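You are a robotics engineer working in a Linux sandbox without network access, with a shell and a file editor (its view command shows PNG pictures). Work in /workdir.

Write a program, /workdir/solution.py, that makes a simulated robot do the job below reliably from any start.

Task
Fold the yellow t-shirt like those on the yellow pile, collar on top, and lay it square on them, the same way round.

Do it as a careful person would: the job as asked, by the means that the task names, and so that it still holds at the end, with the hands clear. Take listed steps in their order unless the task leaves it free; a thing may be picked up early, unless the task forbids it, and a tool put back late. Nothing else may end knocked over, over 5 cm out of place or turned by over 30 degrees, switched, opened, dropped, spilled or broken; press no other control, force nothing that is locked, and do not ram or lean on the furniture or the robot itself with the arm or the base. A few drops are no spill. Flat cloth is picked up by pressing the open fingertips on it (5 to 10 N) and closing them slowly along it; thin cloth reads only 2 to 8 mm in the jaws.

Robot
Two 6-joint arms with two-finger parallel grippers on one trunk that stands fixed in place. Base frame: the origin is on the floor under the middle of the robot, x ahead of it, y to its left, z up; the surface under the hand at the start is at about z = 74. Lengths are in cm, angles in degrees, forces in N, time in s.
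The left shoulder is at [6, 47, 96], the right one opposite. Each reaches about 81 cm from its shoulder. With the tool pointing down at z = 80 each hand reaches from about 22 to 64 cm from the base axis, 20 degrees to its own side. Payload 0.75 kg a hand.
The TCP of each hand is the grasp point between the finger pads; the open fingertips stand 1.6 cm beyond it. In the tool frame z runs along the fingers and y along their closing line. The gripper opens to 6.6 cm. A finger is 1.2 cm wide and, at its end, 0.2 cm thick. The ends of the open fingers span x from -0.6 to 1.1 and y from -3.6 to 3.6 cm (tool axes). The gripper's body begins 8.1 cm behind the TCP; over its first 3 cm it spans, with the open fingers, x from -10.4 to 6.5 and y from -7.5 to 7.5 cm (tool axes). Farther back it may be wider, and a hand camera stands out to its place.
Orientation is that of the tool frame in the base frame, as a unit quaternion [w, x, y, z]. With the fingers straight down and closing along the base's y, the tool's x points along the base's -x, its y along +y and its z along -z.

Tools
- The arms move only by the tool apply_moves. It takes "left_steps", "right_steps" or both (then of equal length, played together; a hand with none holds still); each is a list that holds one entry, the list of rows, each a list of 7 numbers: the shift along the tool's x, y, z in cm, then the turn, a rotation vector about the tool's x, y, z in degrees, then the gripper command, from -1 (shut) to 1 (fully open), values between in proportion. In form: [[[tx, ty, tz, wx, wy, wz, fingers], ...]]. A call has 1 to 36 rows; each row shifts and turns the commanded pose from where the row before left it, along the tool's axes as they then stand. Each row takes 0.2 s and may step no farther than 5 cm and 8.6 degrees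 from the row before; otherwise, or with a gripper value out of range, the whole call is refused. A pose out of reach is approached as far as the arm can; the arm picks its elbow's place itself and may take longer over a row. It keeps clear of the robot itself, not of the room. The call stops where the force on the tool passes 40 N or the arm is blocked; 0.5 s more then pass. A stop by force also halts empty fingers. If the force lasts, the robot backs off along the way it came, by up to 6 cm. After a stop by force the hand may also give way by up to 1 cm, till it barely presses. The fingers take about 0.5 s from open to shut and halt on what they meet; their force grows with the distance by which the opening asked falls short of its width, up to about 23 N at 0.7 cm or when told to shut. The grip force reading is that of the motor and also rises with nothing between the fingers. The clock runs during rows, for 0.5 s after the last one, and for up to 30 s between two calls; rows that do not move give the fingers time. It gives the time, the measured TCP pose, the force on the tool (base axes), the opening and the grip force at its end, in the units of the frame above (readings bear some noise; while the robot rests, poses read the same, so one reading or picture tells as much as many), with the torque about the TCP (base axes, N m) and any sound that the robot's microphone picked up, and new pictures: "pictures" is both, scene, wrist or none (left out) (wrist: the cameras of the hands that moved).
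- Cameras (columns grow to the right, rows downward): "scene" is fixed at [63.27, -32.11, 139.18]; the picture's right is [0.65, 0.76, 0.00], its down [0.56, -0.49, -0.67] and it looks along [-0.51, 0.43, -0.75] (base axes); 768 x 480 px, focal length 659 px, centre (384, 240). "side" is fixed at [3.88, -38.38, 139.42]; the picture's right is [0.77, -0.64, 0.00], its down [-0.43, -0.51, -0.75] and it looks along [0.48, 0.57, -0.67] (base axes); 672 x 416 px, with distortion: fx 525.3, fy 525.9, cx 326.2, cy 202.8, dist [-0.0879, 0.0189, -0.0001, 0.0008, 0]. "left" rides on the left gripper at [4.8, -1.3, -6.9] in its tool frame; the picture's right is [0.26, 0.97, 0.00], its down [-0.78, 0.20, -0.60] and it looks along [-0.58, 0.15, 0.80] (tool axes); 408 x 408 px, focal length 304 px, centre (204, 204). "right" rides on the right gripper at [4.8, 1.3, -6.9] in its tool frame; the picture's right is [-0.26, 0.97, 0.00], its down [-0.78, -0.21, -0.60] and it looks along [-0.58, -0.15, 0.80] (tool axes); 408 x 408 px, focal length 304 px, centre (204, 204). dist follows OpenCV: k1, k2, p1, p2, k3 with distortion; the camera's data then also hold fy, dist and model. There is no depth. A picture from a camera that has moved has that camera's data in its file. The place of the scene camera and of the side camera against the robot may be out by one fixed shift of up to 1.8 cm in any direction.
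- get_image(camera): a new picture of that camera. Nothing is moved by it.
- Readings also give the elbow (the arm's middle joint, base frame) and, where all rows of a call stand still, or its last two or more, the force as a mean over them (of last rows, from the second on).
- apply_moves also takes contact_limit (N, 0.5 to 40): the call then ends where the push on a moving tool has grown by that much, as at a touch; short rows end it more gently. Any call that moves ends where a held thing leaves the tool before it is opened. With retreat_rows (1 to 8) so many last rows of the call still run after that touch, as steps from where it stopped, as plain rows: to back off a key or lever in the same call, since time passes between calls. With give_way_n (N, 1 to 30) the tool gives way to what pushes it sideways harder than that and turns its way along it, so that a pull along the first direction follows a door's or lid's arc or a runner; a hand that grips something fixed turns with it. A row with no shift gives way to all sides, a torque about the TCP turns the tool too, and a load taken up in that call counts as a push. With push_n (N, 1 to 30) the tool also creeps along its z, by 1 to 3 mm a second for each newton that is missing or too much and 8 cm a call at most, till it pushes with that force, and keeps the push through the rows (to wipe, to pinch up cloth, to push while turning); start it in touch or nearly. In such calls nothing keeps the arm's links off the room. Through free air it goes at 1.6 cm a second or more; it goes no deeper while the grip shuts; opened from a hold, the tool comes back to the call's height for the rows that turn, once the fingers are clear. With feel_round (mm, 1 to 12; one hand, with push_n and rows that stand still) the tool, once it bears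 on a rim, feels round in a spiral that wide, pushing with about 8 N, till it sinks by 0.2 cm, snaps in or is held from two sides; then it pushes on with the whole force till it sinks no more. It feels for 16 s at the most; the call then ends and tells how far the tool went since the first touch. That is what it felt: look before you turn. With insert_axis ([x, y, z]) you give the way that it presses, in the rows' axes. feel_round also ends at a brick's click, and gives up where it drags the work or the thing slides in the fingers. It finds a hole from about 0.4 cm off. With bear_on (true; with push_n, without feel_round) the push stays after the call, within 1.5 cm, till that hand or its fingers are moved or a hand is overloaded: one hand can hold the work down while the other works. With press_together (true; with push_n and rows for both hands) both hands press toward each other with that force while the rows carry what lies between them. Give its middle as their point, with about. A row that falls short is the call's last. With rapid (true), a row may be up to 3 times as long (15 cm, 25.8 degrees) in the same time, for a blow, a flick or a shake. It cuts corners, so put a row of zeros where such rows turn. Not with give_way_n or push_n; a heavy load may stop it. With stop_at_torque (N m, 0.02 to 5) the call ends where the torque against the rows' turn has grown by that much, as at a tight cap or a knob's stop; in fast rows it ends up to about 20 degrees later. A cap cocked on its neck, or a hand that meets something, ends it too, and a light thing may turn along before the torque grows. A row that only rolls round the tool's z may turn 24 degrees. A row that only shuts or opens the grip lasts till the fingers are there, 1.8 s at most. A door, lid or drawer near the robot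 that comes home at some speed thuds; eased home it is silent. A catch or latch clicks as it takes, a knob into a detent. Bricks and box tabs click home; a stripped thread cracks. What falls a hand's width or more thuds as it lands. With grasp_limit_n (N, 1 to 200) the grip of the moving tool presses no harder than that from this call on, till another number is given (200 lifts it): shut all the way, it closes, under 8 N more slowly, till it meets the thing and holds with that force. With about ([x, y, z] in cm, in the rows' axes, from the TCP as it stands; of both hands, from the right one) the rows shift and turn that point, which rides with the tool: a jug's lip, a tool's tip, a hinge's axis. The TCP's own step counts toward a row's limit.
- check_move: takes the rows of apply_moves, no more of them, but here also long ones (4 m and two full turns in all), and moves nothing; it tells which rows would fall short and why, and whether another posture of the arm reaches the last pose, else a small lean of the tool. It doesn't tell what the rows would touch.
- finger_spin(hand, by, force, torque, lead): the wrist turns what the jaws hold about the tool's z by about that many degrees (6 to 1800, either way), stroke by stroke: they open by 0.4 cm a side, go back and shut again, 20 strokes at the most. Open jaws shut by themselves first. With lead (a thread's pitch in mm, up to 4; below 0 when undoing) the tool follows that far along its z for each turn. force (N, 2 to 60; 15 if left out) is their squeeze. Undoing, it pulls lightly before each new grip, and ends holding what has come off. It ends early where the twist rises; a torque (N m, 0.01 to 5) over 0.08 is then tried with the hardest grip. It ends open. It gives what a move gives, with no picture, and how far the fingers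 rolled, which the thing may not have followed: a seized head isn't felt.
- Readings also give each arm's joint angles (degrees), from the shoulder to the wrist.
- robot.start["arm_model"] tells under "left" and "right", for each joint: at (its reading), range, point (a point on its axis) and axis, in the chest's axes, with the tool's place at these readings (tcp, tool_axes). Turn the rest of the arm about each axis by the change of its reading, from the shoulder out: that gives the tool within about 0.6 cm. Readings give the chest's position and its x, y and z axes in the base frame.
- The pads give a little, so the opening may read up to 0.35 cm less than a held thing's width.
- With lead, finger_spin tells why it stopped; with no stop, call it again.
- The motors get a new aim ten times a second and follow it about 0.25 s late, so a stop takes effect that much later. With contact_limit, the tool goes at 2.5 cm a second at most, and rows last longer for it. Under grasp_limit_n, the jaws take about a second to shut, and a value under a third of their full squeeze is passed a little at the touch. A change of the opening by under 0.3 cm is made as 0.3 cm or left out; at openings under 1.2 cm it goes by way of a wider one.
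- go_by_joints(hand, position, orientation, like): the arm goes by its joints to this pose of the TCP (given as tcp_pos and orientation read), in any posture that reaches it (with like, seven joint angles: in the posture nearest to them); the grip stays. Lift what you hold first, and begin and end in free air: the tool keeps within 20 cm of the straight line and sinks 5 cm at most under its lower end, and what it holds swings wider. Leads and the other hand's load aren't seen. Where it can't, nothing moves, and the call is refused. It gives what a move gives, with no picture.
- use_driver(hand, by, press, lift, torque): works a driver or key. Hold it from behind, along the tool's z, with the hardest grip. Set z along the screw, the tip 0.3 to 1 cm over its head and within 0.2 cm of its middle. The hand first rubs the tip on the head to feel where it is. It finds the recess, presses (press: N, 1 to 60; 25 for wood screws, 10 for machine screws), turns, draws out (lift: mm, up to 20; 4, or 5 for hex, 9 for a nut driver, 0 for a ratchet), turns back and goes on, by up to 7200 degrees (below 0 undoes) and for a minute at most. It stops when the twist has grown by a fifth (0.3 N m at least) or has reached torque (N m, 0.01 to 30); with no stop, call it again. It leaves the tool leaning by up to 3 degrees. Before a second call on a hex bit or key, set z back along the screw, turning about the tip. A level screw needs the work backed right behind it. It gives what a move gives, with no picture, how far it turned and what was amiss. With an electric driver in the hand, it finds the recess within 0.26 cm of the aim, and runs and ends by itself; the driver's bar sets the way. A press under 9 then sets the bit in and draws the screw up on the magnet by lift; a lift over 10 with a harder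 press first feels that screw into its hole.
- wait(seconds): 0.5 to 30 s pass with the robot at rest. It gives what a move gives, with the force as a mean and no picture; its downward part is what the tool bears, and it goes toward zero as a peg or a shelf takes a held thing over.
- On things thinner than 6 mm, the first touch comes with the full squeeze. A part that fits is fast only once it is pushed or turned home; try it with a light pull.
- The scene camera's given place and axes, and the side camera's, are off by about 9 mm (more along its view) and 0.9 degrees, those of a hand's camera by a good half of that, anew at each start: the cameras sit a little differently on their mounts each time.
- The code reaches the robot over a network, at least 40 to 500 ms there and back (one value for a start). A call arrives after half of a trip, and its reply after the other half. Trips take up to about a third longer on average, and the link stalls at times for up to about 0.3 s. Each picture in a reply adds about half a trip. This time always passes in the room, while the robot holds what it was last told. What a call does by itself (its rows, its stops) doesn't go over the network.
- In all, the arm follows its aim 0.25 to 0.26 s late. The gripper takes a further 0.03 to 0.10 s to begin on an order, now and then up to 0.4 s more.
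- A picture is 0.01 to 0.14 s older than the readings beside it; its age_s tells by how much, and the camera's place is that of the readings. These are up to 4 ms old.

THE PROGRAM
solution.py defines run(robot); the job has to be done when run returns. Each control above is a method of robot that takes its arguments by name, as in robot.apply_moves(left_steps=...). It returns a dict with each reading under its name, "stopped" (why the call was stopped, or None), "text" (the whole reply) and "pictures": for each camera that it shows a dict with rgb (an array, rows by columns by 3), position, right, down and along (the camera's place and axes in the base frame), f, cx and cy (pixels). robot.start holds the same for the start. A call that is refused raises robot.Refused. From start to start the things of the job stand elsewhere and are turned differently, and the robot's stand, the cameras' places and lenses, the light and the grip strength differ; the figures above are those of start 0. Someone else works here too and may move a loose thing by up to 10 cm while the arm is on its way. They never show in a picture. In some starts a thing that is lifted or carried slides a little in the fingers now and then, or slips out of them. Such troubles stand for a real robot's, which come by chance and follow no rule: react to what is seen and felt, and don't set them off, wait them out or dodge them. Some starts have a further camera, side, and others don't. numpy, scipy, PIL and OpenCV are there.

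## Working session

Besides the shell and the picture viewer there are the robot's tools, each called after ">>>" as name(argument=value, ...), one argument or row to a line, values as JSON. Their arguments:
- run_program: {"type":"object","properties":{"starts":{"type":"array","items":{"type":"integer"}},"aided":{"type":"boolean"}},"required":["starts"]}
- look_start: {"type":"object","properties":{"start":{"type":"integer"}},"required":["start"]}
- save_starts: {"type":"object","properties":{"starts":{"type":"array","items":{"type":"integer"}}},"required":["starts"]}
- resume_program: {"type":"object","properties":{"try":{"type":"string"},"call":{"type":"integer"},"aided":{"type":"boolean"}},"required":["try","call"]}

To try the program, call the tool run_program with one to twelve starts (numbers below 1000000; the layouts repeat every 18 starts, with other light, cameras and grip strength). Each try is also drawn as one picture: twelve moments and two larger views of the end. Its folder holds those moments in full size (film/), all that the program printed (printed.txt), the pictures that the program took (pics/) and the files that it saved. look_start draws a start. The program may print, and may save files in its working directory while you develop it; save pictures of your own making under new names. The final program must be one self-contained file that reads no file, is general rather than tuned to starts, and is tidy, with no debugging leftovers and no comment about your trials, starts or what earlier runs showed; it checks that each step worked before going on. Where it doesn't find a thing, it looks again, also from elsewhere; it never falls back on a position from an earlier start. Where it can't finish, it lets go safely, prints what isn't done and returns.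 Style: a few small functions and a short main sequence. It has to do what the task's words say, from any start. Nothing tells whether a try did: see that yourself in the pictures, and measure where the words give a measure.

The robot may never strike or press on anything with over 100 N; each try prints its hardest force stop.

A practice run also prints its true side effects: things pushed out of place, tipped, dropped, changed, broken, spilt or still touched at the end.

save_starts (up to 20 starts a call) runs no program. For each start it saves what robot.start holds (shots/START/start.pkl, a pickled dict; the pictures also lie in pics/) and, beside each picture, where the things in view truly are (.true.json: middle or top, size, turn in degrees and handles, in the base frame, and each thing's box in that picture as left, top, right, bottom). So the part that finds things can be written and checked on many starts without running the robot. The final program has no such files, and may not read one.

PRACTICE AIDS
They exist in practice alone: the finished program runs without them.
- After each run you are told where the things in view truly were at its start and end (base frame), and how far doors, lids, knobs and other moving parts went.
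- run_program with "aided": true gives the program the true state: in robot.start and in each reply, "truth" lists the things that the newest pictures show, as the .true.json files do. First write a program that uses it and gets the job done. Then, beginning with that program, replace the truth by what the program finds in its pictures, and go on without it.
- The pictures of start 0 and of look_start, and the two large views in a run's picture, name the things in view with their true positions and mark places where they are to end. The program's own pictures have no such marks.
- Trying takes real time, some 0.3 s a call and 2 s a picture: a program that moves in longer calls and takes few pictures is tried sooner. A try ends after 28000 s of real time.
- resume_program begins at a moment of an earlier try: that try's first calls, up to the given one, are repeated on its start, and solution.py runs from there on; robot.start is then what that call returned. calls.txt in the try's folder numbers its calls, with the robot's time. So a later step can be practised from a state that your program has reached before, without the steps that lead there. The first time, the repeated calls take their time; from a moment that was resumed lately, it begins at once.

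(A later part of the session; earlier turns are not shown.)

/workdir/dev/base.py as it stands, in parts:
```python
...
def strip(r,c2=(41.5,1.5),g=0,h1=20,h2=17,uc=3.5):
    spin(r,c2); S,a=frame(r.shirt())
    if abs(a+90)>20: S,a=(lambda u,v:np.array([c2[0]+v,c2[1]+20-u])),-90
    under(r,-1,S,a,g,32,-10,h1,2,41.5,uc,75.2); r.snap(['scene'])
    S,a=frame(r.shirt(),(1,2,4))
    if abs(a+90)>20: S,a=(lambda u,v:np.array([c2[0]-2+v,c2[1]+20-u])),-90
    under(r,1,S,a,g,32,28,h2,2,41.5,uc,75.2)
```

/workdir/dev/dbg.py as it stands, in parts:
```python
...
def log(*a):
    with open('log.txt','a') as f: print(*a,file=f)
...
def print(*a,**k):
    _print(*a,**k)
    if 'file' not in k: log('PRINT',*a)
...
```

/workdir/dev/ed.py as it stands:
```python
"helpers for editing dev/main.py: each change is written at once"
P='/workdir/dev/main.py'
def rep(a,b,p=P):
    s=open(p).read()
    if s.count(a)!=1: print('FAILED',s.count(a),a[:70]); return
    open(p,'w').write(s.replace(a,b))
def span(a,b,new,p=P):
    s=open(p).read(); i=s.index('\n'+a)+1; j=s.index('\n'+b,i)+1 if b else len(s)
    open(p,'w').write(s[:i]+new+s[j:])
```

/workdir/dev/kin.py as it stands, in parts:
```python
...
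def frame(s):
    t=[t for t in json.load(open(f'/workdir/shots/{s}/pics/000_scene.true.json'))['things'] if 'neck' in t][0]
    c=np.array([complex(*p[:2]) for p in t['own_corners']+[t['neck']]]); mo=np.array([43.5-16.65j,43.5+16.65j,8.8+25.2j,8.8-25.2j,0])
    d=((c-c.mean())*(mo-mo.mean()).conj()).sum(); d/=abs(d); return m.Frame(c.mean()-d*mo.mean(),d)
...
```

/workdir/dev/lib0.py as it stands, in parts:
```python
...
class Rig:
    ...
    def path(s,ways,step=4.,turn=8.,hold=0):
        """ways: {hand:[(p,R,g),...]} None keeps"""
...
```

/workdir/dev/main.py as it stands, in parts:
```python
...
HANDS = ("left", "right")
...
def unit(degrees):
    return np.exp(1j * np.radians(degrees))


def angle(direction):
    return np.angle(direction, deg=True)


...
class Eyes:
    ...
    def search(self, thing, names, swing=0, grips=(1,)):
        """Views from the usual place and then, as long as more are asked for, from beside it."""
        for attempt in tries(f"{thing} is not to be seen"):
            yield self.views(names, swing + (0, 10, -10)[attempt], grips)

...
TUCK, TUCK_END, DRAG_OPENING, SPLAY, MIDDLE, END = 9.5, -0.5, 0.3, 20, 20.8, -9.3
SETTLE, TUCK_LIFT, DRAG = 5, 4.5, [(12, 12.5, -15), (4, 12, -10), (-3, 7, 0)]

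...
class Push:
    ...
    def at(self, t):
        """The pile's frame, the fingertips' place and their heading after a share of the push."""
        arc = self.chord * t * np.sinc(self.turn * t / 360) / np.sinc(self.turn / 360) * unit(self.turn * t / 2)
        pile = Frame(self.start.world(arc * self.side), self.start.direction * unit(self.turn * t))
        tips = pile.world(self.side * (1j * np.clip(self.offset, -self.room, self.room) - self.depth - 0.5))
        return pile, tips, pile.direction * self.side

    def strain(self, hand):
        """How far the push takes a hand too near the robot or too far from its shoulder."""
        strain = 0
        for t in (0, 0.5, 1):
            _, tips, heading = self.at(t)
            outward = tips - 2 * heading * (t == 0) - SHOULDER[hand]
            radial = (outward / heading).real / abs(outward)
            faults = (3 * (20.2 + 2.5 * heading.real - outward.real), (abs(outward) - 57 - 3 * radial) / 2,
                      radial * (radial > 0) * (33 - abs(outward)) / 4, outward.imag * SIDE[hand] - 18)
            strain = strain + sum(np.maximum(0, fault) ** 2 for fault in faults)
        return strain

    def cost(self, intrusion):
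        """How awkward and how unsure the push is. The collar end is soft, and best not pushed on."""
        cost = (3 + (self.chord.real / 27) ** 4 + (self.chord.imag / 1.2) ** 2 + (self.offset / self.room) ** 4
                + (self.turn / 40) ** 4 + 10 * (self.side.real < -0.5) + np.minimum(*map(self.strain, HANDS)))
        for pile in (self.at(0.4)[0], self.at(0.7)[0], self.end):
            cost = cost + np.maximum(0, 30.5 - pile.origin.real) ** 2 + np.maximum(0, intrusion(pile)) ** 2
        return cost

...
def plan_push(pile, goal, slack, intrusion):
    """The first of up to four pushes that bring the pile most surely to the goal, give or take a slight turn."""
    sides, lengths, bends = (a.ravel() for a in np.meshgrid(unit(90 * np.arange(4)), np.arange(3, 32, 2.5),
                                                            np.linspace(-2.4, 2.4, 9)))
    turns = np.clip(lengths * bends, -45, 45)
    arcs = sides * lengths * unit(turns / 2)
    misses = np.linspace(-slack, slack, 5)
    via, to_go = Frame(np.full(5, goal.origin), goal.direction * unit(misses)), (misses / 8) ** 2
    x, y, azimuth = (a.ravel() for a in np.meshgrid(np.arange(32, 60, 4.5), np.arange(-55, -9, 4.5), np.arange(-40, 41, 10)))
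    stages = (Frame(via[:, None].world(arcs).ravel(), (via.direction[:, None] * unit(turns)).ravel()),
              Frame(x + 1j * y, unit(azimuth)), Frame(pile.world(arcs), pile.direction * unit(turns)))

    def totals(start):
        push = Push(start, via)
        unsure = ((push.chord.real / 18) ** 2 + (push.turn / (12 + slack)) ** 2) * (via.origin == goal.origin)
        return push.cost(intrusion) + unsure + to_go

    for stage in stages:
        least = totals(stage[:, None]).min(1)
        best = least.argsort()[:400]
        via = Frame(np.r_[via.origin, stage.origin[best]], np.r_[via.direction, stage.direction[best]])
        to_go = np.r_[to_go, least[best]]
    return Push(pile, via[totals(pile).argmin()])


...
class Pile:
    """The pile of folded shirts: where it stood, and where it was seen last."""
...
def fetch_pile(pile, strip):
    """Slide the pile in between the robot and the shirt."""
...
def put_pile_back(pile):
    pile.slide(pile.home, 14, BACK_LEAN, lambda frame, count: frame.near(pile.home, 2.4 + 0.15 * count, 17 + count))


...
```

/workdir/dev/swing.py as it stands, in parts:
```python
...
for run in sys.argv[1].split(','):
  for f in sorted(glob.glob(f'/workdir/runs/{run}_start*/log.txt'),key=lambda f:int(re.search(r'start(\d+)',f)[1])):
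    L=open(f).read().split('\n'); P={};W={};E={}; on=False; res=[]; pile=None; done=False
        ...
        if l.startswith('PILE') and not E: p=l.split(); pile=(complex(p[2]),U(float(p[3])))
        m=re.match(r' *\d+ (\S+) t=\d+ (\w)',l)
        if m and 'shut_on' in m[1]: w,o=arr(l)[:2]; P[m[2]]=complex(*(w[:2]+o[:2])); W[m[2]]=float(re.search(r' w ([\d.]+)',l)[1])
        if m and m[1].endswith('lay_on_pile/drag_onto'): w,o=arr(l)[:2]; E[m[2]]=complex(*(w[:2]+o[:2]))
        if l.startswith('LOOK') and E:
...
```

View /tmp/a.png

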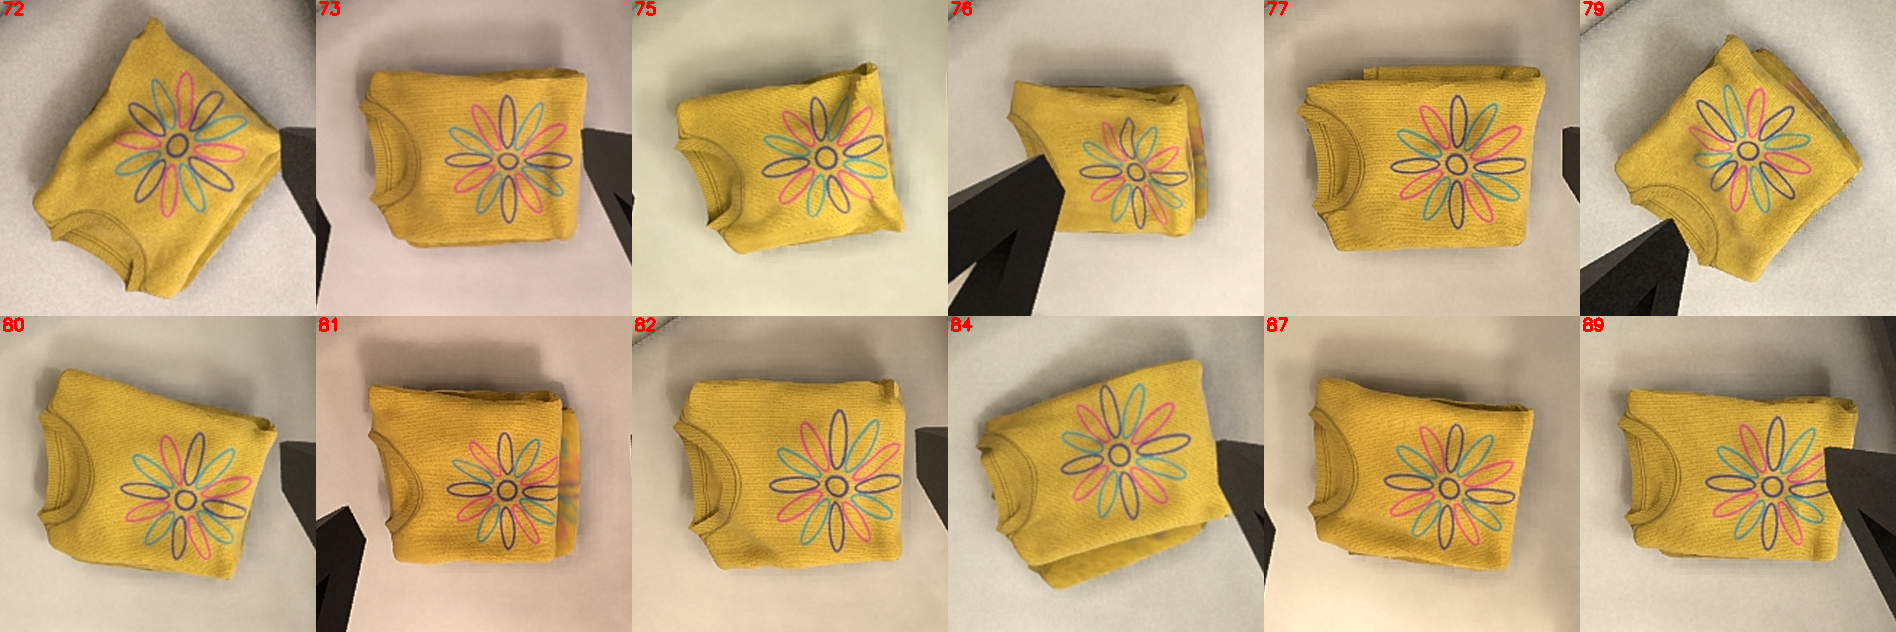

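```bash
cd /workdir && for s in 72 73 76 81; do echo == $s; grep -E "^PUSH|^PILE|drag_onto t" runs/033_start$s/log.txt | awk '/^PILE/{printf " => %s %s (%s)\n",$3,$4,$2} /^PUSH/{printf "%s > %s %s c%s o%s cost %s",$2,$6,$7,$9,$11,$13} /drag_onto/{if(!d)print "DRAG"; d=1}'; done
```

```text
== 72
 => 54.7+1.7j 3.1 (0.38)
 => 36.4-46.4j 33.7 (0.67)
r > 31.2-31.8j 6 c15.5-0.0j o3.8 cost 3.6 => 31.3-32.2j 7.4 (0.55)
r > 31.8+2.6j -3 c34.8-1.7j o1.1 cost 7.9 => 32.2+1.0j -2.0 (0.51)
 => 32.1+1.0j -1.4 (0.47)
DRAG
 => 32.2+0.9j -3.5 (0.69)
l > 31.1-17.1j -4 c18.0+0.0j o-0.0 cost 3.2 => 32.8-5.2j -6.3 (0.70)
l > 31.7-15.7j -6 c10.5+0.0j o-0.0 cost 3.0 => 32.2-15.2j -11.5 (0.68)
r > 32.8-36.6j 14 c21.3+0.1j o-2.5 cost 3.6 => 32.8-38.8j 8.7 (0.59)
r > 32.8-36.6j 14 c2.2-0.5j o-1.8 cost 3.2 => 32.6-37.7j 13.5 (0.62)
r > 36.4-46.4j 27 c9.5+0.6j o-3.5 cost 4.5 => 36.7-47.5j 24.6 (0.69)
== 73
 => 64.9-2.6j 11.3 (0.36)
 => 42.3-40.3j -31.0 (0.63)
r > 46.2-30.6j -12 c10.5-0.0j o-3.8 cost 3.2 => 45.6-30.1j -9.4 (0.65)
r > 45.6-40.6j 10 c10.5+0.0j o-3.8 cost 3.2 => 46.9-38.6j 10.7 (0.65)
r > 40.5-24.6j 39 c15.5-0.0j o-3.8 cost 3.5 => 40.9-25.8j 40.7 (0.51)
r > 33.0-9.4j 11 c18.2-0.1j o3.4 cost 3.6 => 33.3-9.7j 13.2 (0.55)
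r > 31.8-1.5j 4 c8.3+0.2j o2.0 cost 3.1 => 32.1-2.2j 7.5 (0.53)
 => 32.1-2.2j 6.5 (0.57)
DRAG
 => 32.4-2.8j 6.0 (0.65)
l > 36.3-15.2j 29 c13.0+0.0j o-3.8 cost 3.3 => 36.5-15.2j 25.6 (0.71)
r > 41.3-27.2j 18 c13.0+0.0j o1.3 cost 3.1 => 41.0-26.9j 14.6 (0.71)
r > 41.3-43.2j -17 c16.2+0.6j o3.7 cost 3.9 => 40.4-42.0j -22.7 (0.68)
== 76
 => 56.2+0.0j 6.4 (0.36)
 => 57.3-51.5j -26.3 (0.65)
r > 58.4-48.8j -19 c3.0-0.0j o-3.8 cost 3.2 => 58.3-49.2j -18.1 (0.61)
r > 57.2-54.6j -5 c5.5+0.0j o-5.0 cost 3.5 => 58.2-53.0j -3.9 (0.62)
r > 51.6-33.6j 41 c20.5-0.0j o-4.6 cost 9.0 => 51.6-35.6j 42.1 (0.67)
r > 40.3-25.0j 51 c15.5-0.0j o-1.3 cost 3.1 => 41.2-26.1j 55.1 (0.55)
r > 31.3-11.1j 12 c18.0-0.0j o5.0 cost 5.1 => 32.1-11.4j 14.1 (0.58)
r > 31.8+0.0j -0 c11.3-1.1j o3.5 cost 4.0 => 30.8-0.4j 3.7 (0.54)
 => 30.9-0.4j 2.6 (0.55)
DRAG
 => 30.7-0.7j -0.6 (0.64)
l > 33.0-16.0j 18 c15.5+0.0j o-2.5 cost 3.2 => 33.3-16.9j 16.5 (0.71)
r > 43.2-34.9j 41 c20.5+0.0j o-2.5 cost 3.5 => 44.0-33.1j 42.2 (0.70)
r > 49.4-50.2j -7 c17.8+0.1j o5.8 cost 6.5 => 48.0-50.0j -16.6 (0.71)
r > 49.0-47.2j -24 c3.0-0.0j o3.8 cost 3.2 => 48.7-47.9j -22.3 (0.71)
r > 57.3-51.5j -26 c9.3+0.2j o0.6 cost 3.3 => 52.3-48.4j -22.7 (0.70)
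r > 57.3-51.5j -26 c5.8-0.8j o2.9 cost 3.8 => 57.4-50.7j -23.6 (0.65)
== 81
 => 58.0-1.1j 1.0 (0.44)
 => 44.4-41.9j -25.1 (0.68)
r > 43.3-44.7j -18 c3.0+0.0j o-3.8 cost 3.2 => 43.4-44.3j -18.5 (0.68)
r > 41.0-28.0j 30 c16.4+0.8j o-6.6 cost 7.3 => 41.7-27.7j 23.0 (0.64)
r > 38.0-20.6j 33 c8.0-0.0j o-2.5 cost 3.0 => 37.3-21.4j 40.2 (0.57)
r > 31.6-6.9j 3 c15.5-0.0j o5.0 cost 4.4 => 32.9-8.2j 4.5 (0.57)
r > 31.8+0.6j 2 c8.9+0.5j o0.0 cost 3.2 => 32.5+0.2j 6.3 (0.56)
 => 32.5+0.2j 6.3 (0.57)
DRAG
 => 32.7-0.2j 6.3 (0.68)
l > 38.0-14.8j 34 c15.5+0.0j o-3.8 cost 3.5 => 37.9-14.8j 33.0 (0.69)
r > 44.9-33.9j 3 c20.4+0.7j o2.7 cost 4.0 => 44.3-33.6j 3.3 (0.69)
r > 44.4-41.9j -18 c8.2+1.1j o4.2 cost 4.2 => 43.5-41.3j -19.7 (0.69)
```

```bash
cd /workdir && for s in 72 76 87; do echo == $s; grep -B6 -E "push_pile.*ERR" runs/033_start$s/log.txt | cut -c1-170 | sed 's/put_pile_back.slide.//'; done; python3 - <<'E'
import re,glob,numpy as np
def arr(s): return [np.array(x.split(),float) for x in re.findall(r'\[([^\]]*)\]',s)]
for f in sorted(glob.glob('/workdir/runs/033_start*/log.txt')):
    out=[];cur=None
    for l in open(f):
        if l.startswith('PUSH'): cur=[]; out.append((l.split()[1],cur))
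        elif re.match(r' *\d+ \S+push_pile t',l): w,o,F=arr(l)[:3]; cur.append((w[2],o[2],F[2]))
    print(f[-10:-8],' | '.join(h+' %.1f/%.1f'%(max(c[1] for c in cur[2:-1] or cur),max(c[2] for c in cur[2:-1] or cur)) for h,cur in out))
E
```

```text
== 72
102 slide/push_pile/hover t=282 l [ 33.   13.6  75.2 -97.1   2.3  11.7   1. ] off [-0.3  0.6 -0.9 -0.1 -1.2 -1.6] F [-2.6  1.4  0.5] w 6.6 
103 push_pile t=285 l [ 33.   13.6  75.2 -97.1   2.3  11.7   1. ] off [-0.3  0.5 -1.1  0.3 -1.1 -1.4] F [-1.   0.6  2.7] w 6.58 
104 push_pile t=286 l [ 33.   13.6  75.7 -97.1   2.3  11.7   1. ] off [-0.2  0.1 -0.7 -0.9 -0.8 -0.5] F [ 1.3 -1.7 -2.2] w 6.6 
105 push_pile t=288 l [ 32.8  10.8  75.6 -97.    2.4  11.8   1. ] off [ 0.1  0.2  0.2 -0.2  0.1  0. ] F [-2.7  4.5  1.7] w 6.6 
106 push_pile t=290 l [ 32.7   7.8  74.7 -97.    2.5  11.8   1. ] off [0.8 0.4 0.7 0.2 0.3 0.2] F [-2.5  7.5  8.9] w 6.58 
107 push_pile t=292 l [ 32.5   4.8  74.2 -96.9   2.6  11.9   1. ] off [1.5 0.7 1.1 0.9 0.7 0.6] F [-3.2 10.4 13.6] w 6.58 
108 push_pile t=294 l [ 32.3   1.8  73.8 -96.7   2.7  11.9   1. ] off [1.7 2.7 1.2 1.  0.2 0.6] F [ 2.5 -3.3 -1.4] w 6.6 ERR stopped in row 1 (left ha
== 76
193 slide/push_pile/hover t=502 r [ 35.3 -41.7  78.6 -25.5   0.5  12.7   1. ] off [ 0.2 -0.   0.1 -0.2  0.  -0.3] F [0.7 0.1 1.1] w 6.59 
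194 slide/push_pile/hover t=504 r [ 35.3 -41.7  75.2 -25.6   0.4  12.7   1. ] off [-0.  -0.1 -0.  -0.1 -0.  -0.2] F [0.7 0.1 2. ] w 6.59 
195 push_pile t=506 r [ 35.3 -41.7  75.2 -25.6   0.4  12.7   1. ] off [-0.1 -0.1 -1.  -0.2 -0.1 -0.1] F [-5.3  0.5 17.1] w 6.59 
196 push_pile t=507 r [ 35.3 -41.7  75.8 -25.5   0.4  12.7   1. ] off [-0.5  0.  -0.8 -0.1 -0.5 -1.1] F [ 0.9 -0.6 -3.8] w 6.59 
197 push_pile t=509 r [ 37.9 -42.8  75.8 -25.5   0.5  12.7   1. ] off [-0.6  0.3 -0.4  0.1 -0.2 -0.6] F [-2.9 -0.3  1.6] w 6.59 
198 push_pile t=511 r [ 40.9 -43.7  75.4 -26.9   0.5  12.7   1. ] off [-0.8  0.8 -0.1  1.5 -0.1 -0.1] F [-10.4   1.7  16.2] w 6.58 
199 push_pile t=513 r [ 43.9 -44.6  75.1 -28.2   0.5  12.6   1. ] off [-2.5  1.6  0.1  2.9 -0.2 -0.2] F [ 2.4 -0.3 -1.5] w 6.59 ERR stopped in row 1 (
== 87
118 slide/push_pile/hover t=296 l [ 29.7  12.9  78.6 -93.1  -0.4  13.2   1. ] off [-0.3  0.4 -0.6 -0.5 -0.4 -1. ] F [0.5 0.3 0.6] w 6.6 
119 slide/push_pile/hover t=297 l [ 29.7  12.9  75.2 -93.1  -0.3  13.2   1. ] off [-0.3  0.4 -0.8 -0.1 -1.  -1.4] F [-1.8  2.3  2. ] w 6.6 
120 push_pile t=300 l [ 29.7  12.9  75.2 -93.1  -0.3  13.2   1. ] off [-0.2  0.3 -0.9  0.2 -1.  -1.3] F [-3.1  2.8  3.8] w 6.56 
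121 push_pile t=301 l [ 29.7  12.9  75.9 -93.1  -0.3  13.2   1. ] off [-0.1  0.  -0.8 -0.3 -0.3 -0.6] F [ 1.5 -1.9 -3. ] w 6.6 
122 push_pile t=303 l [ 29.5  10.1  75.8 -93.1  -0.4  13.2   1. ] off [0.5 0.2 0.2 0.2 0.3 0.2] F [-2.2  3.6  1.3] w 6.6 
123 push_pile t=305 l [ 28.4   6.6  74.8 -87.5  -0.4  13.1   1. ] off [1.1 0.5 0.8 1.  0.7 0.6] F [-2.6  9.1 12.5] w 6.6 
124 push_pile t=306 l [ 27.7   3.   74.3 -82.   -0.4  13.1   1. ] off [ 1.8  3.2  1.1 -3.   0.7  0.4] F [ 2.1 -2.  -1.8] w 6.6 ERR stopped in row 1 (l
72 r -0.6/0.6 | r -0.4/1.6 | l 1.1/13.6 | l -0.2/7.8 | r -0.8/1.5 | r -0.0/1.1 | r -0.2/4.7
73 r -0.1/4.2 | r -0.3/2.0 | r 0.3/12.0 | r -0.8/-0.3 | r -0.0/1.9 | l 0.2/1.9 | r -0.9/1.3 | r -0.7/12.7
75 r -0.0/8.7 | r -0.8/1.5 | r -0.1/1.8 | l 0.0/3.1 | r -0.6/5.2 | r -0.1/8.1
76 r -0.7/2.5 | r -0.9/3.0 | r -0.4/7.5 | r -0.7/5.3 | r -0.6/-1.1 | r -0.3/2.1 | l 0.1/3.6 | r -0.2/6.8 | r -0.5/2.3 | r -0.7/-2.0 | r -0.1/16.2 | r -0.3/1.7
77 r -0.6/-1.9 | r -0.1/11.3 | r -0.3/2.0 | r -0.4/1.4 | l 0.0/2.1 | r -1.0/2.1 | r -0.5/2.9
79 r -0.3/2.6 | r -0.6/2.2 | l 0.2/2.3 | r -0.3/9.0 | r -0.5/0.5
80 r -0.6/-2.2 | r -0.2/10.7 | r -0.1/0.2 | r -0.7/1.7 | l 0.2/2.5 | r -0.7/6.2 | r -0.4/6.4
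81 r -0.7/0.1 | r -0.0/9.0 | r -1.0/0.4 | r -0.4/-0.6 | r -0.2/1.6 | l 0.3/2.8 | r -0.7/3.1 | r -0.5/3.8
82 r 0.0/14.4 | r -0.1/1.5 | r -0.5/1.4 | l 0.3/1.8 | r -0.3/5.0 | r -0.6/3.2
84 r -0.4/7.3 | r -0.2/2.1 | l -0.4/2.2 | r -0.8/-0.1 | r -0.8/2.4
87 r 2.2/31.6 | r -0.0/1.5 | r -0.3/2.2 | l 0.8/12.5 | l 0.1/7.9 | r -1.0/-0.7 | r -1.0/3.9 | r -0.7/0.6 | r -0.4/2.3 | r -0.8/-0.7 | r -0.1/1.0 | r -0.9/-2.5 | r -0.4/1.4
89 r -0.7/-0.9 | r -0.0/16.8 | r -0.1/1.6 | r -0.1/1.8 | l 0.4/2.7 | r -0.0/5.6 | r -0.3/6.3
```

```bash
cd /workdir && cat > dev/sag.py <<'E'
import re,glob,sys,numpy as np
np.set_printoptions(precision=2,suppress=True,linewidth=200)
def arr(s): return [np.array(x.split(),float) for x in re.findall(r'\[([^\]]*)\]',s)]
R=[]
for run in sys.argv[1].split(','):
  for f in sorted(glob.glob(f'/workdir/runs/{run}_start*/log.txt')):
    cur=[];P=[]
    for l in open(f):
        if l.startswith('PUSH'): cur=[]; P.append(cur)
        elif m:=re.match(r' *\d+ \S*push_pile t=\d+ (\w)',l): w,o,F=arr(l)[:3]; cur.append((m[1],w,o,F))
    for cur in P:
        if len(cur)<4: continue
        table=cur[0][1][2]+cur[0][2][2]
        for i in range(2,len(cur)-1):
            h,w,o,F=cur[i]; at=complex(*w[:2]); d=at-complex(*cur[i-1][1][:2]); out=at-(6+47j*(1 if h=='l' else -1))
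            R.append((h=='l',i-1,(out/d).real*abs(d)/abs(out),abs(out),o[2],w[2]+o[2]-table,F[2],w[2]-table,table))
R=np.array(R)
for h in (0,1):
  for a,b in((-1,-.6),(-.6,-.3),(-.3,0),(0,.3),(.3,.6),(.6,.8),(.8,1.01)):
    for name,k in (('first',R[:,1]==1),('later',R[:,1]>1)):
        S=R[(R[:,0]==h)&(R[:,2]>=a)&(R[:,2]<b)&k]; T=S[S[:,6]<4]
        if len(T): print('rl'[h],a,b,name,len(S),'touch',len(S)-len(T),'reach %.0f off %.2f sd %.2f height %.2f sd %.2f'%(T[:,3].mean(),T[:,4].mean(),T[:,4].std(),T[:,5].mean(),T[:,5].std()),'touch heights',S[S[:,6]>=7][:,5])
print('table',R[:,8].mean(),R[:,8].std())
E
python3 dev/sag.py 033; grep -B7 -A3 "F \[.* 31.6\]" runs/033_start87/log.txt | cut -c1-170
```

```text
r -1 -0.6 first 18 touch 0 reach 45 off -0.87 sd 0.15 height 0.07 sd 0.15 touch heights []
r -1 -0.6 later 45 touch 7 reach 40 off -0.83 sd 0.13 height 0.15 sd 0.12 touch heights [0.5 0.5 0.5 0.6 0.5 0.5 0.4]
r -0.6 -0.3 first 17 touch 0 reach 45 off -0.88 sd 0.19 height 0.05 sd 0.14 touch heights []
r -0.6 -0.3 later 61 touch 13 reach 42 off -0.76 sd 0.24 height 0.19 sd 0.16 touch heights [0.2]
r -0.3 0 first 13 touch 0 reach 38 off -0.65 sd 0.22 height 0.35 sd 0.25 touch heights []
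r -0.3 0 later 76 touch 9 reach 42 off -0.76 sd 0.25 height 0.24 sd 0.22 touch heights [0.2 0.1]
r 0 0.3 first 18 touch 0 reach 35 off -0.83 sd 0.26 height 0.44 sd 0.32 touch heights []
r 0 0.3 later 56 touch 11 reach 38 off -0.62 sd 0.31 height 0.56 sd 0.25 touch heights [0.4 0.2 0.5]
r 0.3 0.6 first 4 touch 0 reach 37 off -0.22 sd 0.08 height 1.20 sd 0.12 touch heights []
r 0.3 0.6 later 70 touch 24 reach 36 off -0.40 sd 0.28 height 0.80 sd 0.24 touch heights [0.7 0.6 0.5 0.4 0.4 0.5 0.3 0.5 0.4 0.6 0.5 0.5 0.5 0.8 0.7 0.5 0.5 0.5]
r 0.6 0.8 first 5 touch 0 reach 38 off -0.42 sd 0.19 height 1.30 sd 0.13 touch heights []
r 0.6 0.8 later 41 touch 1 reach 39 off -0.45 sd 0.24 height 0.72 sd 0.09 touch heights []
r 0.8 1.01 first 2 touch 0 reach 35 off -0.35 sd 0.05 height 1.30 sd 0.10 touch heights []
r 0.8 1.01 later 14 touch 1 reach 42 off -0.55 sd 0.12 height 0.71 sd 0.07 touch heights [1.1]
l 0.6 0.8 first 4 touch 0 reach 46 off -0.05 sd 0.39 height 1.65 sd 0.22 touch heights []
l 0.6 0.8 later 11 touch 3 reach 47 off 0.03 sd 0.29 height 0.77 sd 0.12 touch heights [1.3]
l 0.8 1.01 first 10 touch 0 reach 45 off 0.04 sd 0.21 height 1.58 sd 0.12 touch heights []
l 0.8 1.01 later 50 touch 8 reach 54 off -0.01 sd 0.22 height 0.73 sd 0.11 touch heights [1.3 1.2 0.9 0.9]
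table 74.21126213592234 0.16259234634687728
 65 fetch_pile/slide/push_pile t=176 r [ 61.7 -46.8  75.  153.   -1.1   9.5   1. ] off [-0.1 -0.1 -0.4 -0.4  0.5  0.2] F [-6.2  0.   1.7] w 6.6 
 66 fetch_pile/slide/push_pile t=178 r [ 59.2 -45.2  74.5 154.6  -1.   13.4   1. ] off [ 0.8 -1.1  0.  -1.1  0.2 -1. ] F [ 9.3 -2.7  8.2] w 6.6 
 67 fetch_pile/slide/push_pile t=180 r [ 56.6 -43.7  74.1 156.2  -1.   13.4   1. ] off [ 1.1 -1.3  0.4 -1.3 -0.1 -1.3] F [ 9.7 -3.  10.3] w 6.6 
 68 fetch_pile/slide/push_pile t=182 r [ 54.  -42.3  73.7 157.8  -0.9  13.4   1. ] off [ 1.4 -1.4  0.8 -1.2 -0.2 -1.9] F [11.3 -3.8 13.4] w 6.6 
 69 fetch_pile/slide/push_pile t=184 r [ 51.3 -40.9  73.4 159.4  -0.8  13.3   1. ] off [ 1.7 -1.5  1.2 -1.  -0.6 -2.7] F [10.6 -3.8 15.6] w 6.6 
 70 fetch_pile/slide/push_pile t=186 r [ 48.6 -39.6  73.  161.1  -0.8  13.3   1. ] off [ 2.3 -1.7  1.5 -0.9 -0.8 -3.4] F [14.  -5.1 20.2] w 6.6 
 71 fetch_pile/slide/push_pile t=188 r [ 45.9 -38.4  72.6 162.8  -0.7  13.3   1. ] off [ 3.  -1.9  1.9 -0.6 -1.1 -4.1] F [16.1 -6.7 23.8] w 6.6 
 72 fetch_pile/slide/push_pile t=189 r [ 43.1 -37.3  72.2 164.5  -0.6  13.3   1. ] off [ 4.1 -2.2  2.2 -0.5 -1.6 -5.5] F [20.1 -7.2 31.6] w 6.6 
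 73 fetch_pile/slide/push_pile t=190 r [ 45.  -37.8  72.9 164.5  -0.6  13.3   1. ] off [ 1.9 -1.5  1.5 -0.7 -0.5 -2.9] F [ 2.3 -6.9 24. ] w 6.6 
 74 pile/views/rise t=192 r [ 45.  -37.8  88.  164.5  -0.6  13.3   1. ] off [-0.4  0.3 -1.5 -0.4  0.8  1.7] F [ 1.1  0.5 -1.1] w 6.6 
 75 slide/pile/views t=196 r [ 29. -44. 116.  92. -11. -14.   1.] off [-0.1  0.6 -0.5 -0.2  0.9 -0.5] F [ 0.8  0.  -1.9] w 6.6 
```

```bash
cd /workdir && python3 - <<'E'
import re,glob,numpy as np
np.set_printoptions(precision=2,suppress=True,linewidth=200)
U=lambda a:np.exp(1j*np.radians(a)); R=[]
for f in sorted(glob.glob('/workdir/runs/033_start*/log.txt')):
    P=None
    for l in open(f):
        if l.startswith('PUSH'): p=l.split(); P=(p[1],complex(p[2]),float(p[3]),complex(p[5]),float(p[6]),complex(p[8]),float(p[10])); err=False
        if 'ERR' in l: err=True
        if l.startswith('PILE') and P:
            p=l.split(); e=complex(p[2]); a=float(p[3]); d=(P[3]-P[1])/abs(P[3]-P[1]); x=(e-P[3])/d
            if not err: R.append((P[5].real,P[4]-P[2],x.real,x.imag,a-P[4],d.imag,d.real,P[6]))
            P=None
R=np.array(R); print(len(R))
for name,k in(('+y',R[:,5]>.5),('-y',R[:,5]<-.5),('+x',R[:,6]>.86),('-x',R[:,6]<-.86)):
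    print(name,k.sum(),'mean',R[k,2:5].mean(0),'sd',R[k,2:5].std(0))
for a,b in((0,4),(4,12),(12,18),(18,40)):
    k=(R[:,0]>=a)&(R[:,0]<b); print(a,b,k.sum(),'mean',R[k,2:5].mean(0),'sd',R[k,2:5].std(0))
print(np.linalg.lstsq(np.c_[R[:,1],R[:,0],R[:,0]*np.sign(R[:,5])],R[:,4],rcond=None)[0])
E
cat dev/dry2.py | head -50
```

```text
88
+y 43 mean [-1.13 -0.19  1.45] sd [0.58 0.57 2.49]
-y 43 mean [-0.26 -0.04 -1.81] sd [0.92 0.75 3.1 ]
+x 0 mean [nan nan nan] sd [nan nan nan]
-x 2 mean [ 0.54 -0.39 -1.45] sd [1.54 0.08 1.25]
0 4 13 mean [-1.12  0.    0.3 ] sd [0.62 0.13 0.76]
4 12 26 mean [-0.5  -0.16  0.47] sd [0.88 0.88 3.5 ]
12 18 22 mean [-0.35 -0.34 -1.57] sd [1.02 0.46 3.47]
18 40 27 mean [-0.87  0.02  0.01] sd [0.85 0.67 3.15]
[ 0.01 -0.03  0.09]
# motion-only dry run: fake eyes, noisy pushes
import sys,os,importlib.util,numpy as np,time
sys.path.insert(0,'/workdir/dev'); from fake import Fake; import ortho as O
sp=importlib.util.spec_from_file_location('s','/workdir/solution.py'); m=importlib.util.module_from_spec(sp); sp.loader.exec_module(m)
os.chdir('/workdir'); T={s:[t for t in O.truth(s) if 'neck' in t][0] for s in range(18)}; os.chdir('/tmp'); os.system('rm -f log.txt')
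F=m.Frame; rng=np.random.default_rng(0)
def rect(F,l,w): return m.Shape(m.contours((abs(F.local(m.GRID).real)<l/2)&(abs(F.local(m.GRID).imag)<w/2),10)[0],np.ones(m.GRID.shape,bool))
m.Arms.width=lambda s,h:.5
class W: pass
class Eyes:
    def __init__(s,A): s.A=A
    def look(s): s.A.rise(); s.A.go({h:[np.array(m.LOOK[h],float)] for h in m.HANDS})
    def first_look(s):
        s.look(); p=W(); p.frame=F(W.N,m.unit(3)); p.length=43.5; p.shoulder=.6; p.half_span=25; W.k=0; W.laid=0
        W.y=W.N.imag+1; W.y+=np.clip(1-W.y,-4.5,4.5)
        p.locate=lambda *a:F(44.5+1j*(W.y+21.7),m.unit(-88)); p.locate_by_half=lambda *a:F(41+1j*(W.y+21.7),m.unit(-88))
        for h in m.HANDS: s.A.wrist_offsets[h]=rng.uniform(-1,1,3)*[7,3,3]
        return p
    def cloth(s,grips=0):
        s.look(); W.k+=1
        W.S=rect(*{3:(F(43+1j*W.y,1j),43,18),4:(F(m.TURNED_X-21+0j,1),42,18),5:(F(m.NECK_X-22+0j,1),42,18),6:(F(m.NECK_X-18.5+0j,1),33,18)}.get(W.k,(F(45+0j,1j),44,18))); return W.S
    def first_pile(s): s.look(); return W.P
    def pile(s,guess,top,grips=0): s.look(); W.laid=top>m.PILE_TOP; return W.P,None
m.Eyes=Eyes; m.shapes=lambda *a:[rect(W.P,22,18) if W.laid else W.S]
pp=m.push_pile
def push(A,p,lean):
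    pp(A,p,lean); L=abs(p.chord); W.P=F(p.end.origin+(rng.normal()+1j*rng.normal())*(.3+.02*L)-.35j*p.chord.imag*p.at(.5)[2],p.end.direction*m.unit(rng.normal()*(1+.08*L)))
    m.log('==>',f'{W.P.origin:.0f}/{m.angle(W.P.direction):.0f}(c{p.cost(lambda p:0):.0f})'.replace('+0j','').replace('j',''))
m.push_pile=push
base=dict(m.__dict__)
for s in map(int,sys.argv[1:]):
    m.__dict__.update(base); m.__dict__.update(m.VARIANTS[s%len(m.VARIANTS)]); s%=18
    W.N=T[s]['neck'][0]+1j*T[s]['neck'][1]; x,y,a=m.PILES[s]; W.P=F(x+1j*y,m.unit(a+90)); m.log('==',s,x,y,a+90); t=time.time()
    try: m._run(Fake(s))
    except m.Trouble as e: m.log('LIMIT trouble',e)
    m.log('==>','%.0fs'%(time.time()-t))
os.system("grep -E 'LIMIT|==|PRINT' log.txt | cut -c1-150 | tr '\\n' '|' | sed 's/|==>/ /g; s/|==/\\n==/g; s/|LIMIT/\\nLIMIT/g; s/|PRINT/\\nPRINT/g'")<stdin>:15: RuntimeWarning: Mean of empty slice.
numpy/_core/_methods.py:136: RuntimeWarning: invalid value encountered in divide
  ret = um.true_divide(
numpy/_core/_methods.py:222: RuntimeWarning: Degrees of freedom <= 0 for slice
  ret = _var(a, axis=axis, dtype=dtype, out=out, ddof=ddof,
numpy/_core/_methods.py:180: RuntimeWarning: invalid value encountered in divide
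  arrmean = um.true_divide(arrmean, div, out=arrmean,
numpy/_core/_methods.py:211: RuntimeWarning: invalid value encountered in divide
  ret = um.true_divide(
```

```bash
cd /workdir && cp dev/main.py dev/main_033.py && python3 - <<'E'
import sys; sys.path.insert(0,'/workdir/dev')
from ed import *
rep('''    def strain(self, hand):
        """How far the push takes a hand too near the robot or too far from its shoulder."""''','''    def strain(self, hand, margin=0):
        """How far the push takes a hand too near the robot or too far from its shoulder."""''')
rep('''faults = (3 * (20.2 + 2.5 * heading.real - outward.real), (abs(outward) - 57 - 3 * radial) / 2,''','''faults = (3 * (20.2 + margin + 2.5 * heading.real - outward.real), (abs(outward) + margin - 57 - 3 * radial) / 2,''')
rep('''    def cost(self, intrusion):''','''    def cost(self, intrusion, margin=0):''')
rep('''        cost = (3 + (self.chord.real / 27) ** 4 + (self.chord.imag / 1.2) ** 2 + (self.offset / self.room) ** 4
                + (self.turn / 40) ** 4 + 10 * (self.side.real < -0.5) + np.minimum(*map(self.strain, HANDS)))''','''        cost = (BASE + (self.chord.real / 27) ** 4 + (self.chord.imag / 1.2) ** 2 + (self.offset / self.room) ** 4
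                + (self.turn / 40) ** 4 + 10 * (self.side.real < -0.5) + SHORT * np.maximum(0, 3 - self.chord.real) ** 2
                + np.minimum(*(self.strain(hand, margin) for hand in HANDS)))''')
rep('''    def totals(start):''','''    def totals(start, margin=0):''')
rep('''return push.cost(intrusion) + unsure + to_go''','''return push.cost(intrusion, margin) + unsure + to_go''')
rep('''least = totals(stage[:, None]).min(1)''','''least = totals(stage[:, None], MARGIN).min(1)''')
rep('''SETTLE, TUCK_LIFT, DRAG =''','''BASE, SHORT, MARGIN = 3, 0, 0
SETTLE, TUCK_LIFT, DRAG =''')
E
cat > dev/plansim.py <<'E'
# planner with noisy pushes: python3 plansim.py seeds 'dict(...)' ...
import sys,importlib.util,numpy as np,time,contextlib,os
os.environ['OMP_NUM_THREADS']='1'
from multiprocessing import Pool
sp=importlib.util.spec_from_file_location('s','/workdir/dev/main.py'); m=importlib.util.module_from_spec(sp); sp.loader.exec_module(m)
F=m.Frame
PILES={0:(37.2,-45.5,-57),1:(42.4,-41.2,-121),2:(34.1,-44,-75),3:(44.6,-45.1,-113),4:(57.6,-51.8,-117),5:(38.7,-43.3,-117),6:(50.4,-37.5,-76),7:(46,-45,-71),8:(39.8,-42.4,-120),9:(44.9,-42.2,-114),10:(37.8,-45.2,-109),11:(58.3,-47.7,-89),12:(41.6,-41.2,-82),13:(35.8,-37.7,-58),14:(37.1,-38.7,-88),15:(51.7,-41.6,-113),16:(39,-47.8,-103),17:(36.3,-45,-118)}
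class W: pass
def one(a):
    s,seed,var=a; m.__dict__.update(var); rng=np.random.default_rng(seed*100+s); n=rng.normal
    x,y,az=PILES[s]; W.P=H=F(x+1j*y,m.unit(az+90)); bias=n()*.7+1j*n()*.6; rec=[]
    class A:
        guard=contextlib.nullcontext
    class E:
        def see(s): return F(W.P.origin+bias+(n()+1j*n())*.2,W.P.direction*m.unit(n()*1.2))
        def first_pile(s): return s.see()
        def pile(s,*a): return s.see(),None
    def push(A,p,lean):
        L=abs(p.chord); k=max(0,L+n()*.85-.1)/L; e=p.at(k)[0]; d=p.at(.5)[2]
        W.P=F(e.origin-bias+1j*d*(n()*min(.7,.08*L)-.35*p.chord.imag),e.direction*m.unit(n()*min(3.3,.35*L)+.09*L*np.sign(d.imag)-.5*(p.turn*(abs(p.offset)>p.room))*(1-p.room/max(abs(p.offset),1e-6))))
        rec.append((L,min(p.strain(h) for h in m.HANDS),p.side.real<-.5,f'{W.P.origin:.0f}/{m.angle(W.P.direction):.0f}'))
    m.push_pile=push; pile=m.Pile(A(),E()); st=W(); st.frame=F(79.7+1j*n(),m.unit(180+2*n())); st.length=32+n(); st.width=16.3; ok=1
    try: m.fetch_pile(pile,st)
    except m.Trouble: ok=0
    n1=len(rec); dock=W.P
    try: m.put_pile_back(pile)
    except m.Trouble: ok=0
    return s,ok,n1,len(rec)-n1,max(r[1] for r in rec),sum(r[2] for r in rec),abs(W.P.origin-H.origin),abs(m.angle(W.P.direction/H.direction)),dock.origin.real,abs(dock.origin.imag-st.frame.origin.imag),abs(m.angle(dock.direction)),sum(r[0] for r in rec),' '.join(r[3] for r in rec)
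np.set_printoptions(precision=1,suppress=True,linewidth=200)
for v in sys.argv[2:]:
    t=time.time()
    with Pool(2) as p: R=p.map(one,[(s,k,eval(v)) for s in range(18) for k in range(int(sys.argv[1]))])
    A=np.array([r[:-1] for r in R],float)
    print(v,'fails',int((1-A[:,1]).sum()),'n %.2f %.2f max %d %d'%(*A[:,2:4].mean(0),*A[:,2:4].max(0)),'strain',np.percentile(A[:,4],(50,90,100)),'collar',A[:,5].sum(),'home',np.percentile(A[:,6],(90,100)),np.percentile(A[:,7],(90,100)),'dock x',np.percentile(A[:,8],(0,10,90,100)),'y',np.percentile(A[:,9],(50,90,100)),'a',np.percentile(A[:,10],(50,90,100)),'len %.0f'%A[:,11].mean(),'%.0fs'%(time.time()-t),flush=True)
    for r in sorted(R,key=lambda r:-(r[2]+r[3]+r[4]/3))[:int(os.environ.get('V',0))]: print('  ',r[0],r[2:4],round(r[4],1),r[-1].replace('j',''))
E
V=3 timeout 550 python3 dev/plansim.py 2 'dict()' 'dict(BASE=6,SHORT=1,MARGIN=1)'
```

```text
dict() fails 0 n 3.56 3.22 max 9 6 strain [0.1 1.1 4.9] collar 0.0 home [1.6 2.5] [12.1 15. ] dock x [29.1 30.3 32.9 33.8] y [1.6 3.  5.1] a [ 2.5  7.  11.9] len 99 85s
   4 (9, 4) 3.8 59-50/-25 59-52/-23 58-54/-18 59-51/-12 59-53/-8 52-33/43 41-20/43 32-2/6 32-0/3 36-16/22 43-32/39 51-50/-9 57-52/-19
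   4 (6, 4) 4.7 59-49/-22 57-55/-4 49-32/44 40-25/40 32-6/15 32-5/12 35-16/24 46-35/26 47-48/-7 57-50/-24
   15 (5, 6) 0.7 54-35/-8 54-43/9 43-23/53 33-7/19 30+0/1 34-15/24 39-25/30 40-38/-6 42-31/-16 54-35/-25 52-41/-20
dict(BASE=6,SHORT=1,MARGIN=1) fails 0 n 2.75 2.67 max 6 4 strain [0.4 4.  7.2] collar 2.0 home [2.2 2.5] [12.3 15.3] dock x [28.7 30.4 32.7 33.8] y [1.4 3.3 4.6] a [ 3.3  7.9 10. ] len 96 68s
   4 (6, 4) 4.1 59-50/-25 58-54/-6 52-33/42 43-23/51 33-9/16 32+0/6 36-14/27 45-31/21 47-46/-15 59-51/-30
   4 (5, 4) 3.4 59-49/-22 55-56/16 44-36/41 32-14/9 32-4/6 35-14/27 46-36/24 50-52/-7 57-53/-19
   11 (4, 3) 4.7 52-32/46 42-24/57 33-10/16 33-3/1 37-17/29 50-49/15 58-49/-3
```

```bash
cd /workdir && cat > dev/dock.py <<'E'
# dock.py runs: perceived minus true pile at the dock, strip errors, and crease against the hands
import re,glob,sys,numpy as np
np.set_printoptions(precision=1,suppress=True,linewidth=200)
def arr(s): return [np.array(x.split(),float) for x in re.findall(r'\[([^\]]*)\]',s)]
U=lambda a:np.exp(1j*np.radians(a)); R=[]
for run in sys.argv[1].split(','):
  for f in sorted(glob.glob(f'/workdir/runs/{run}_start*/log.txt')):
    E={};P={}; T0=N0=None
    for l in open(f):
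        if l.startswith('STRIP') and not E: p=l.split(); strip=(complex(p[1]),U(float(p[2])))
        if l.startswith('PILE') and not E: p=l.split(); pile=(complex(p[2]),U(float(p[3])))
        m=re.match(r' *\d+ (\S+) t=\d+ (\w)',l)
        if m and 'shut_on' in m[1]: w,o=arr(l)[:2]; P[m[2]]=complex(*(w[:2]+o[:2]))
        if m and m[1].endswith('lay_on_pile/drag_onto'): w,o=arr(l)[:2]; E[m[2]]=complex(*(w[:2]+o[:2]))
        if l.startswith('LOOK'):
            n=T=None
            for e in eval(l[l.index('['):]):
                if e[0]=='neck': n=e
                elif e[0][2]>76: T=(complex(*e[0][:2]),U(e[1]+90))
            if not E: N0=n or N0
            elif n and T:
                g=lambda p:(complex(*p[:2])-T[0])/T[1]; c=sorted((g(p) for p in n[5]),key=lambda q:q.real)
                d=pile[0]-T[0]; ds=strip[0]-complex(*N0[1][:2]); h=((E['l']+E['r'])/2-T[0])/T[1]; u=abs((P['l']+P['r'])/2-complex(*N0[1][:2]))
                R.append((int(run),int(re.search(r'start(\d+)',f)[1]),T[0].real,d.real,d.imag,np.angle(pile[1]/T[1],deg=1),ds.real,ds.imag,u,h.real,h.imag,(c[0]+c[1]).real/2-h.real,g(n[1]).real-h.real,(c[0]+c[1]).imag/2-h.imag)); break
R=np.array(R); print('run start pileX | pile err x y a | neck err x y | pinch u | hands x y | crease-h neck-h crease y-h')
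if len(sys.argv)>2: print(R)
np.set_printoptions(precision=2); print(R.mean(0)[2:],'\n',R.std(0)[2:])
E
python3 dev/dock.py 029,033 1
```

```text
run start pileX | pile err x y a | neck err x y | pinch u | hands x y | crease-h neck-h crease y-h
[[ 29.   54.   32.3  -0.5  12.8  10.7  -0.6  -1.   20.9 -11.5  11.    0.3  22.4 -11.5]
 [ 29.   55.   32.1  -0.7  -0.3   0.1  -0.4  -0.6  20.8 -10.2  -0.9  -0.8  20.3   0.4]
 [ 29.   56.   31.8  -0.1  -0.1  -0.3  -0.6  -0.8  21.2  -9.5   0.1  -0.2  20.2   0.3]
 [ 29.   57.   38.5  -7.6  13.1 -28.9  -0.6  -0.5  21.   -7.6  20.1  -5.1  17.  -20.5]
 [ 29.   59.   31.9  -1.   -0.2   2.6  -0.7   2.1  21.  -10.2  -1.3  -1.3  20.   -1.4]
 [ 29.   61.   36.8  -4.6  14.5  -0.9  -0.8   0.   20.4 -10.9  14.7   1.6  22.  -16. ]
 [ 29.   62.   31.5  -0.4   0.5  -2.    0.3  -0.7  20.2  -9.8   0.   -1.1  18.9  -1.8]
 [ 29.   63.   32.7  -0.2   0.1  -0.2   0.1  -1.3  20.2  -9.3   0.4  -0.5  19.7  -0.7]
 [ 29.   66.   36.7  -5.2  14.7 -11.4  -1.1   0.   21.4 -10.7  16.3  -1.4  20.1 -18.5]
 [ 29.   68.   33.2  -1.    0.   -0.5  -1.   -1.2  21.3 -10.2   0.6  -1.9  20.5  -0.5]
 [ 29.   69.   31.4   0.5  -0.3   1.    0.6  -1.4  20.   -8.9  -1.   -1.5  19.   -0.7]
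 [ 29.   70.   32.6  -0.9  -0.4   0.3  -0.3  -0.9  20.8 -10.2  -0.1  -1.5  20.2  -0.2]
 [ 33.   72.   33.4  -1.3   6.    4.6  -0.6   0.3  21.  -11.    5.6  -0.6  21.7  -5.3]
 [ 33.   73.   32.5  -0.4   0.1   0.5  -0.7   0.3  20.8  -9.4   0.4  -2.2  20.2  -0.9]
 [ 33.   75.   31.9  -0.8   9.2 -10.2  -0.5  -0.8  21.   -8.9  11.3  -3.1  19.3 -11.3]
 [ 33.   76.   31.3  -0.4  -0.3   0.6   0.1  -0.7  20.3  -9.6  -0.1  -1.7  19.2   0.4]
 [ 33.   77.   37.2  -4.4  13.6 -27.9  -0.9  -0.1  21.4  -5.7  18.8  -6.9  15.3 -19.6]
 [ 33.   79.   33.3  -0.8   0.3   2.4  -1.    1.2  21.5  -9.7   0.4  -1.1  20.8  -0.9]
 [ 33.   80.   33.   -0.5  -1.   -1.   -0.5  -1.2  20.6  -9.4  -0.1  -1.4  20.3   0.8]
 [ 33.   81.   31.6   0.9  -0.1  -1.7  -0.1  -1.   20.6  -8.1   0.5  -0.8  19.3   0.4]
 [ 33.   82.   36.2  -2.8  15.  -18.1  -0.3  -2.   20.6  -6.1  18.3  -4.6  16.5 -17.8]
 [ 33.   84.   34.3  -1.4  -0.7   1.4  -1.9   0.2  22.4 -10.7  -0.5  -3.2  21.6   0.5]
 [ 33.   87.   32.6  -0.1  -1.2   0.8  -0.6  -2.1  20.9  -9.1  -1.1  -1.8  20.5   0.7]
 [ 33.   89.   33.   -0.1  -0.3   0.5  -1.   -1.6  21.6  -9.2  -0.1  -1.9  20.5   0.8]]
[33.41 -1.41  3.96 -3.23 -0.55 -0.58 20.9  -9.41  4.73 -1.77 19.81 -5.13] 
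 [2.04 2.   6.19 9.32 0.51 0.94 0.52 1.38 7.43 1.75 1.63 7.6 ]
```

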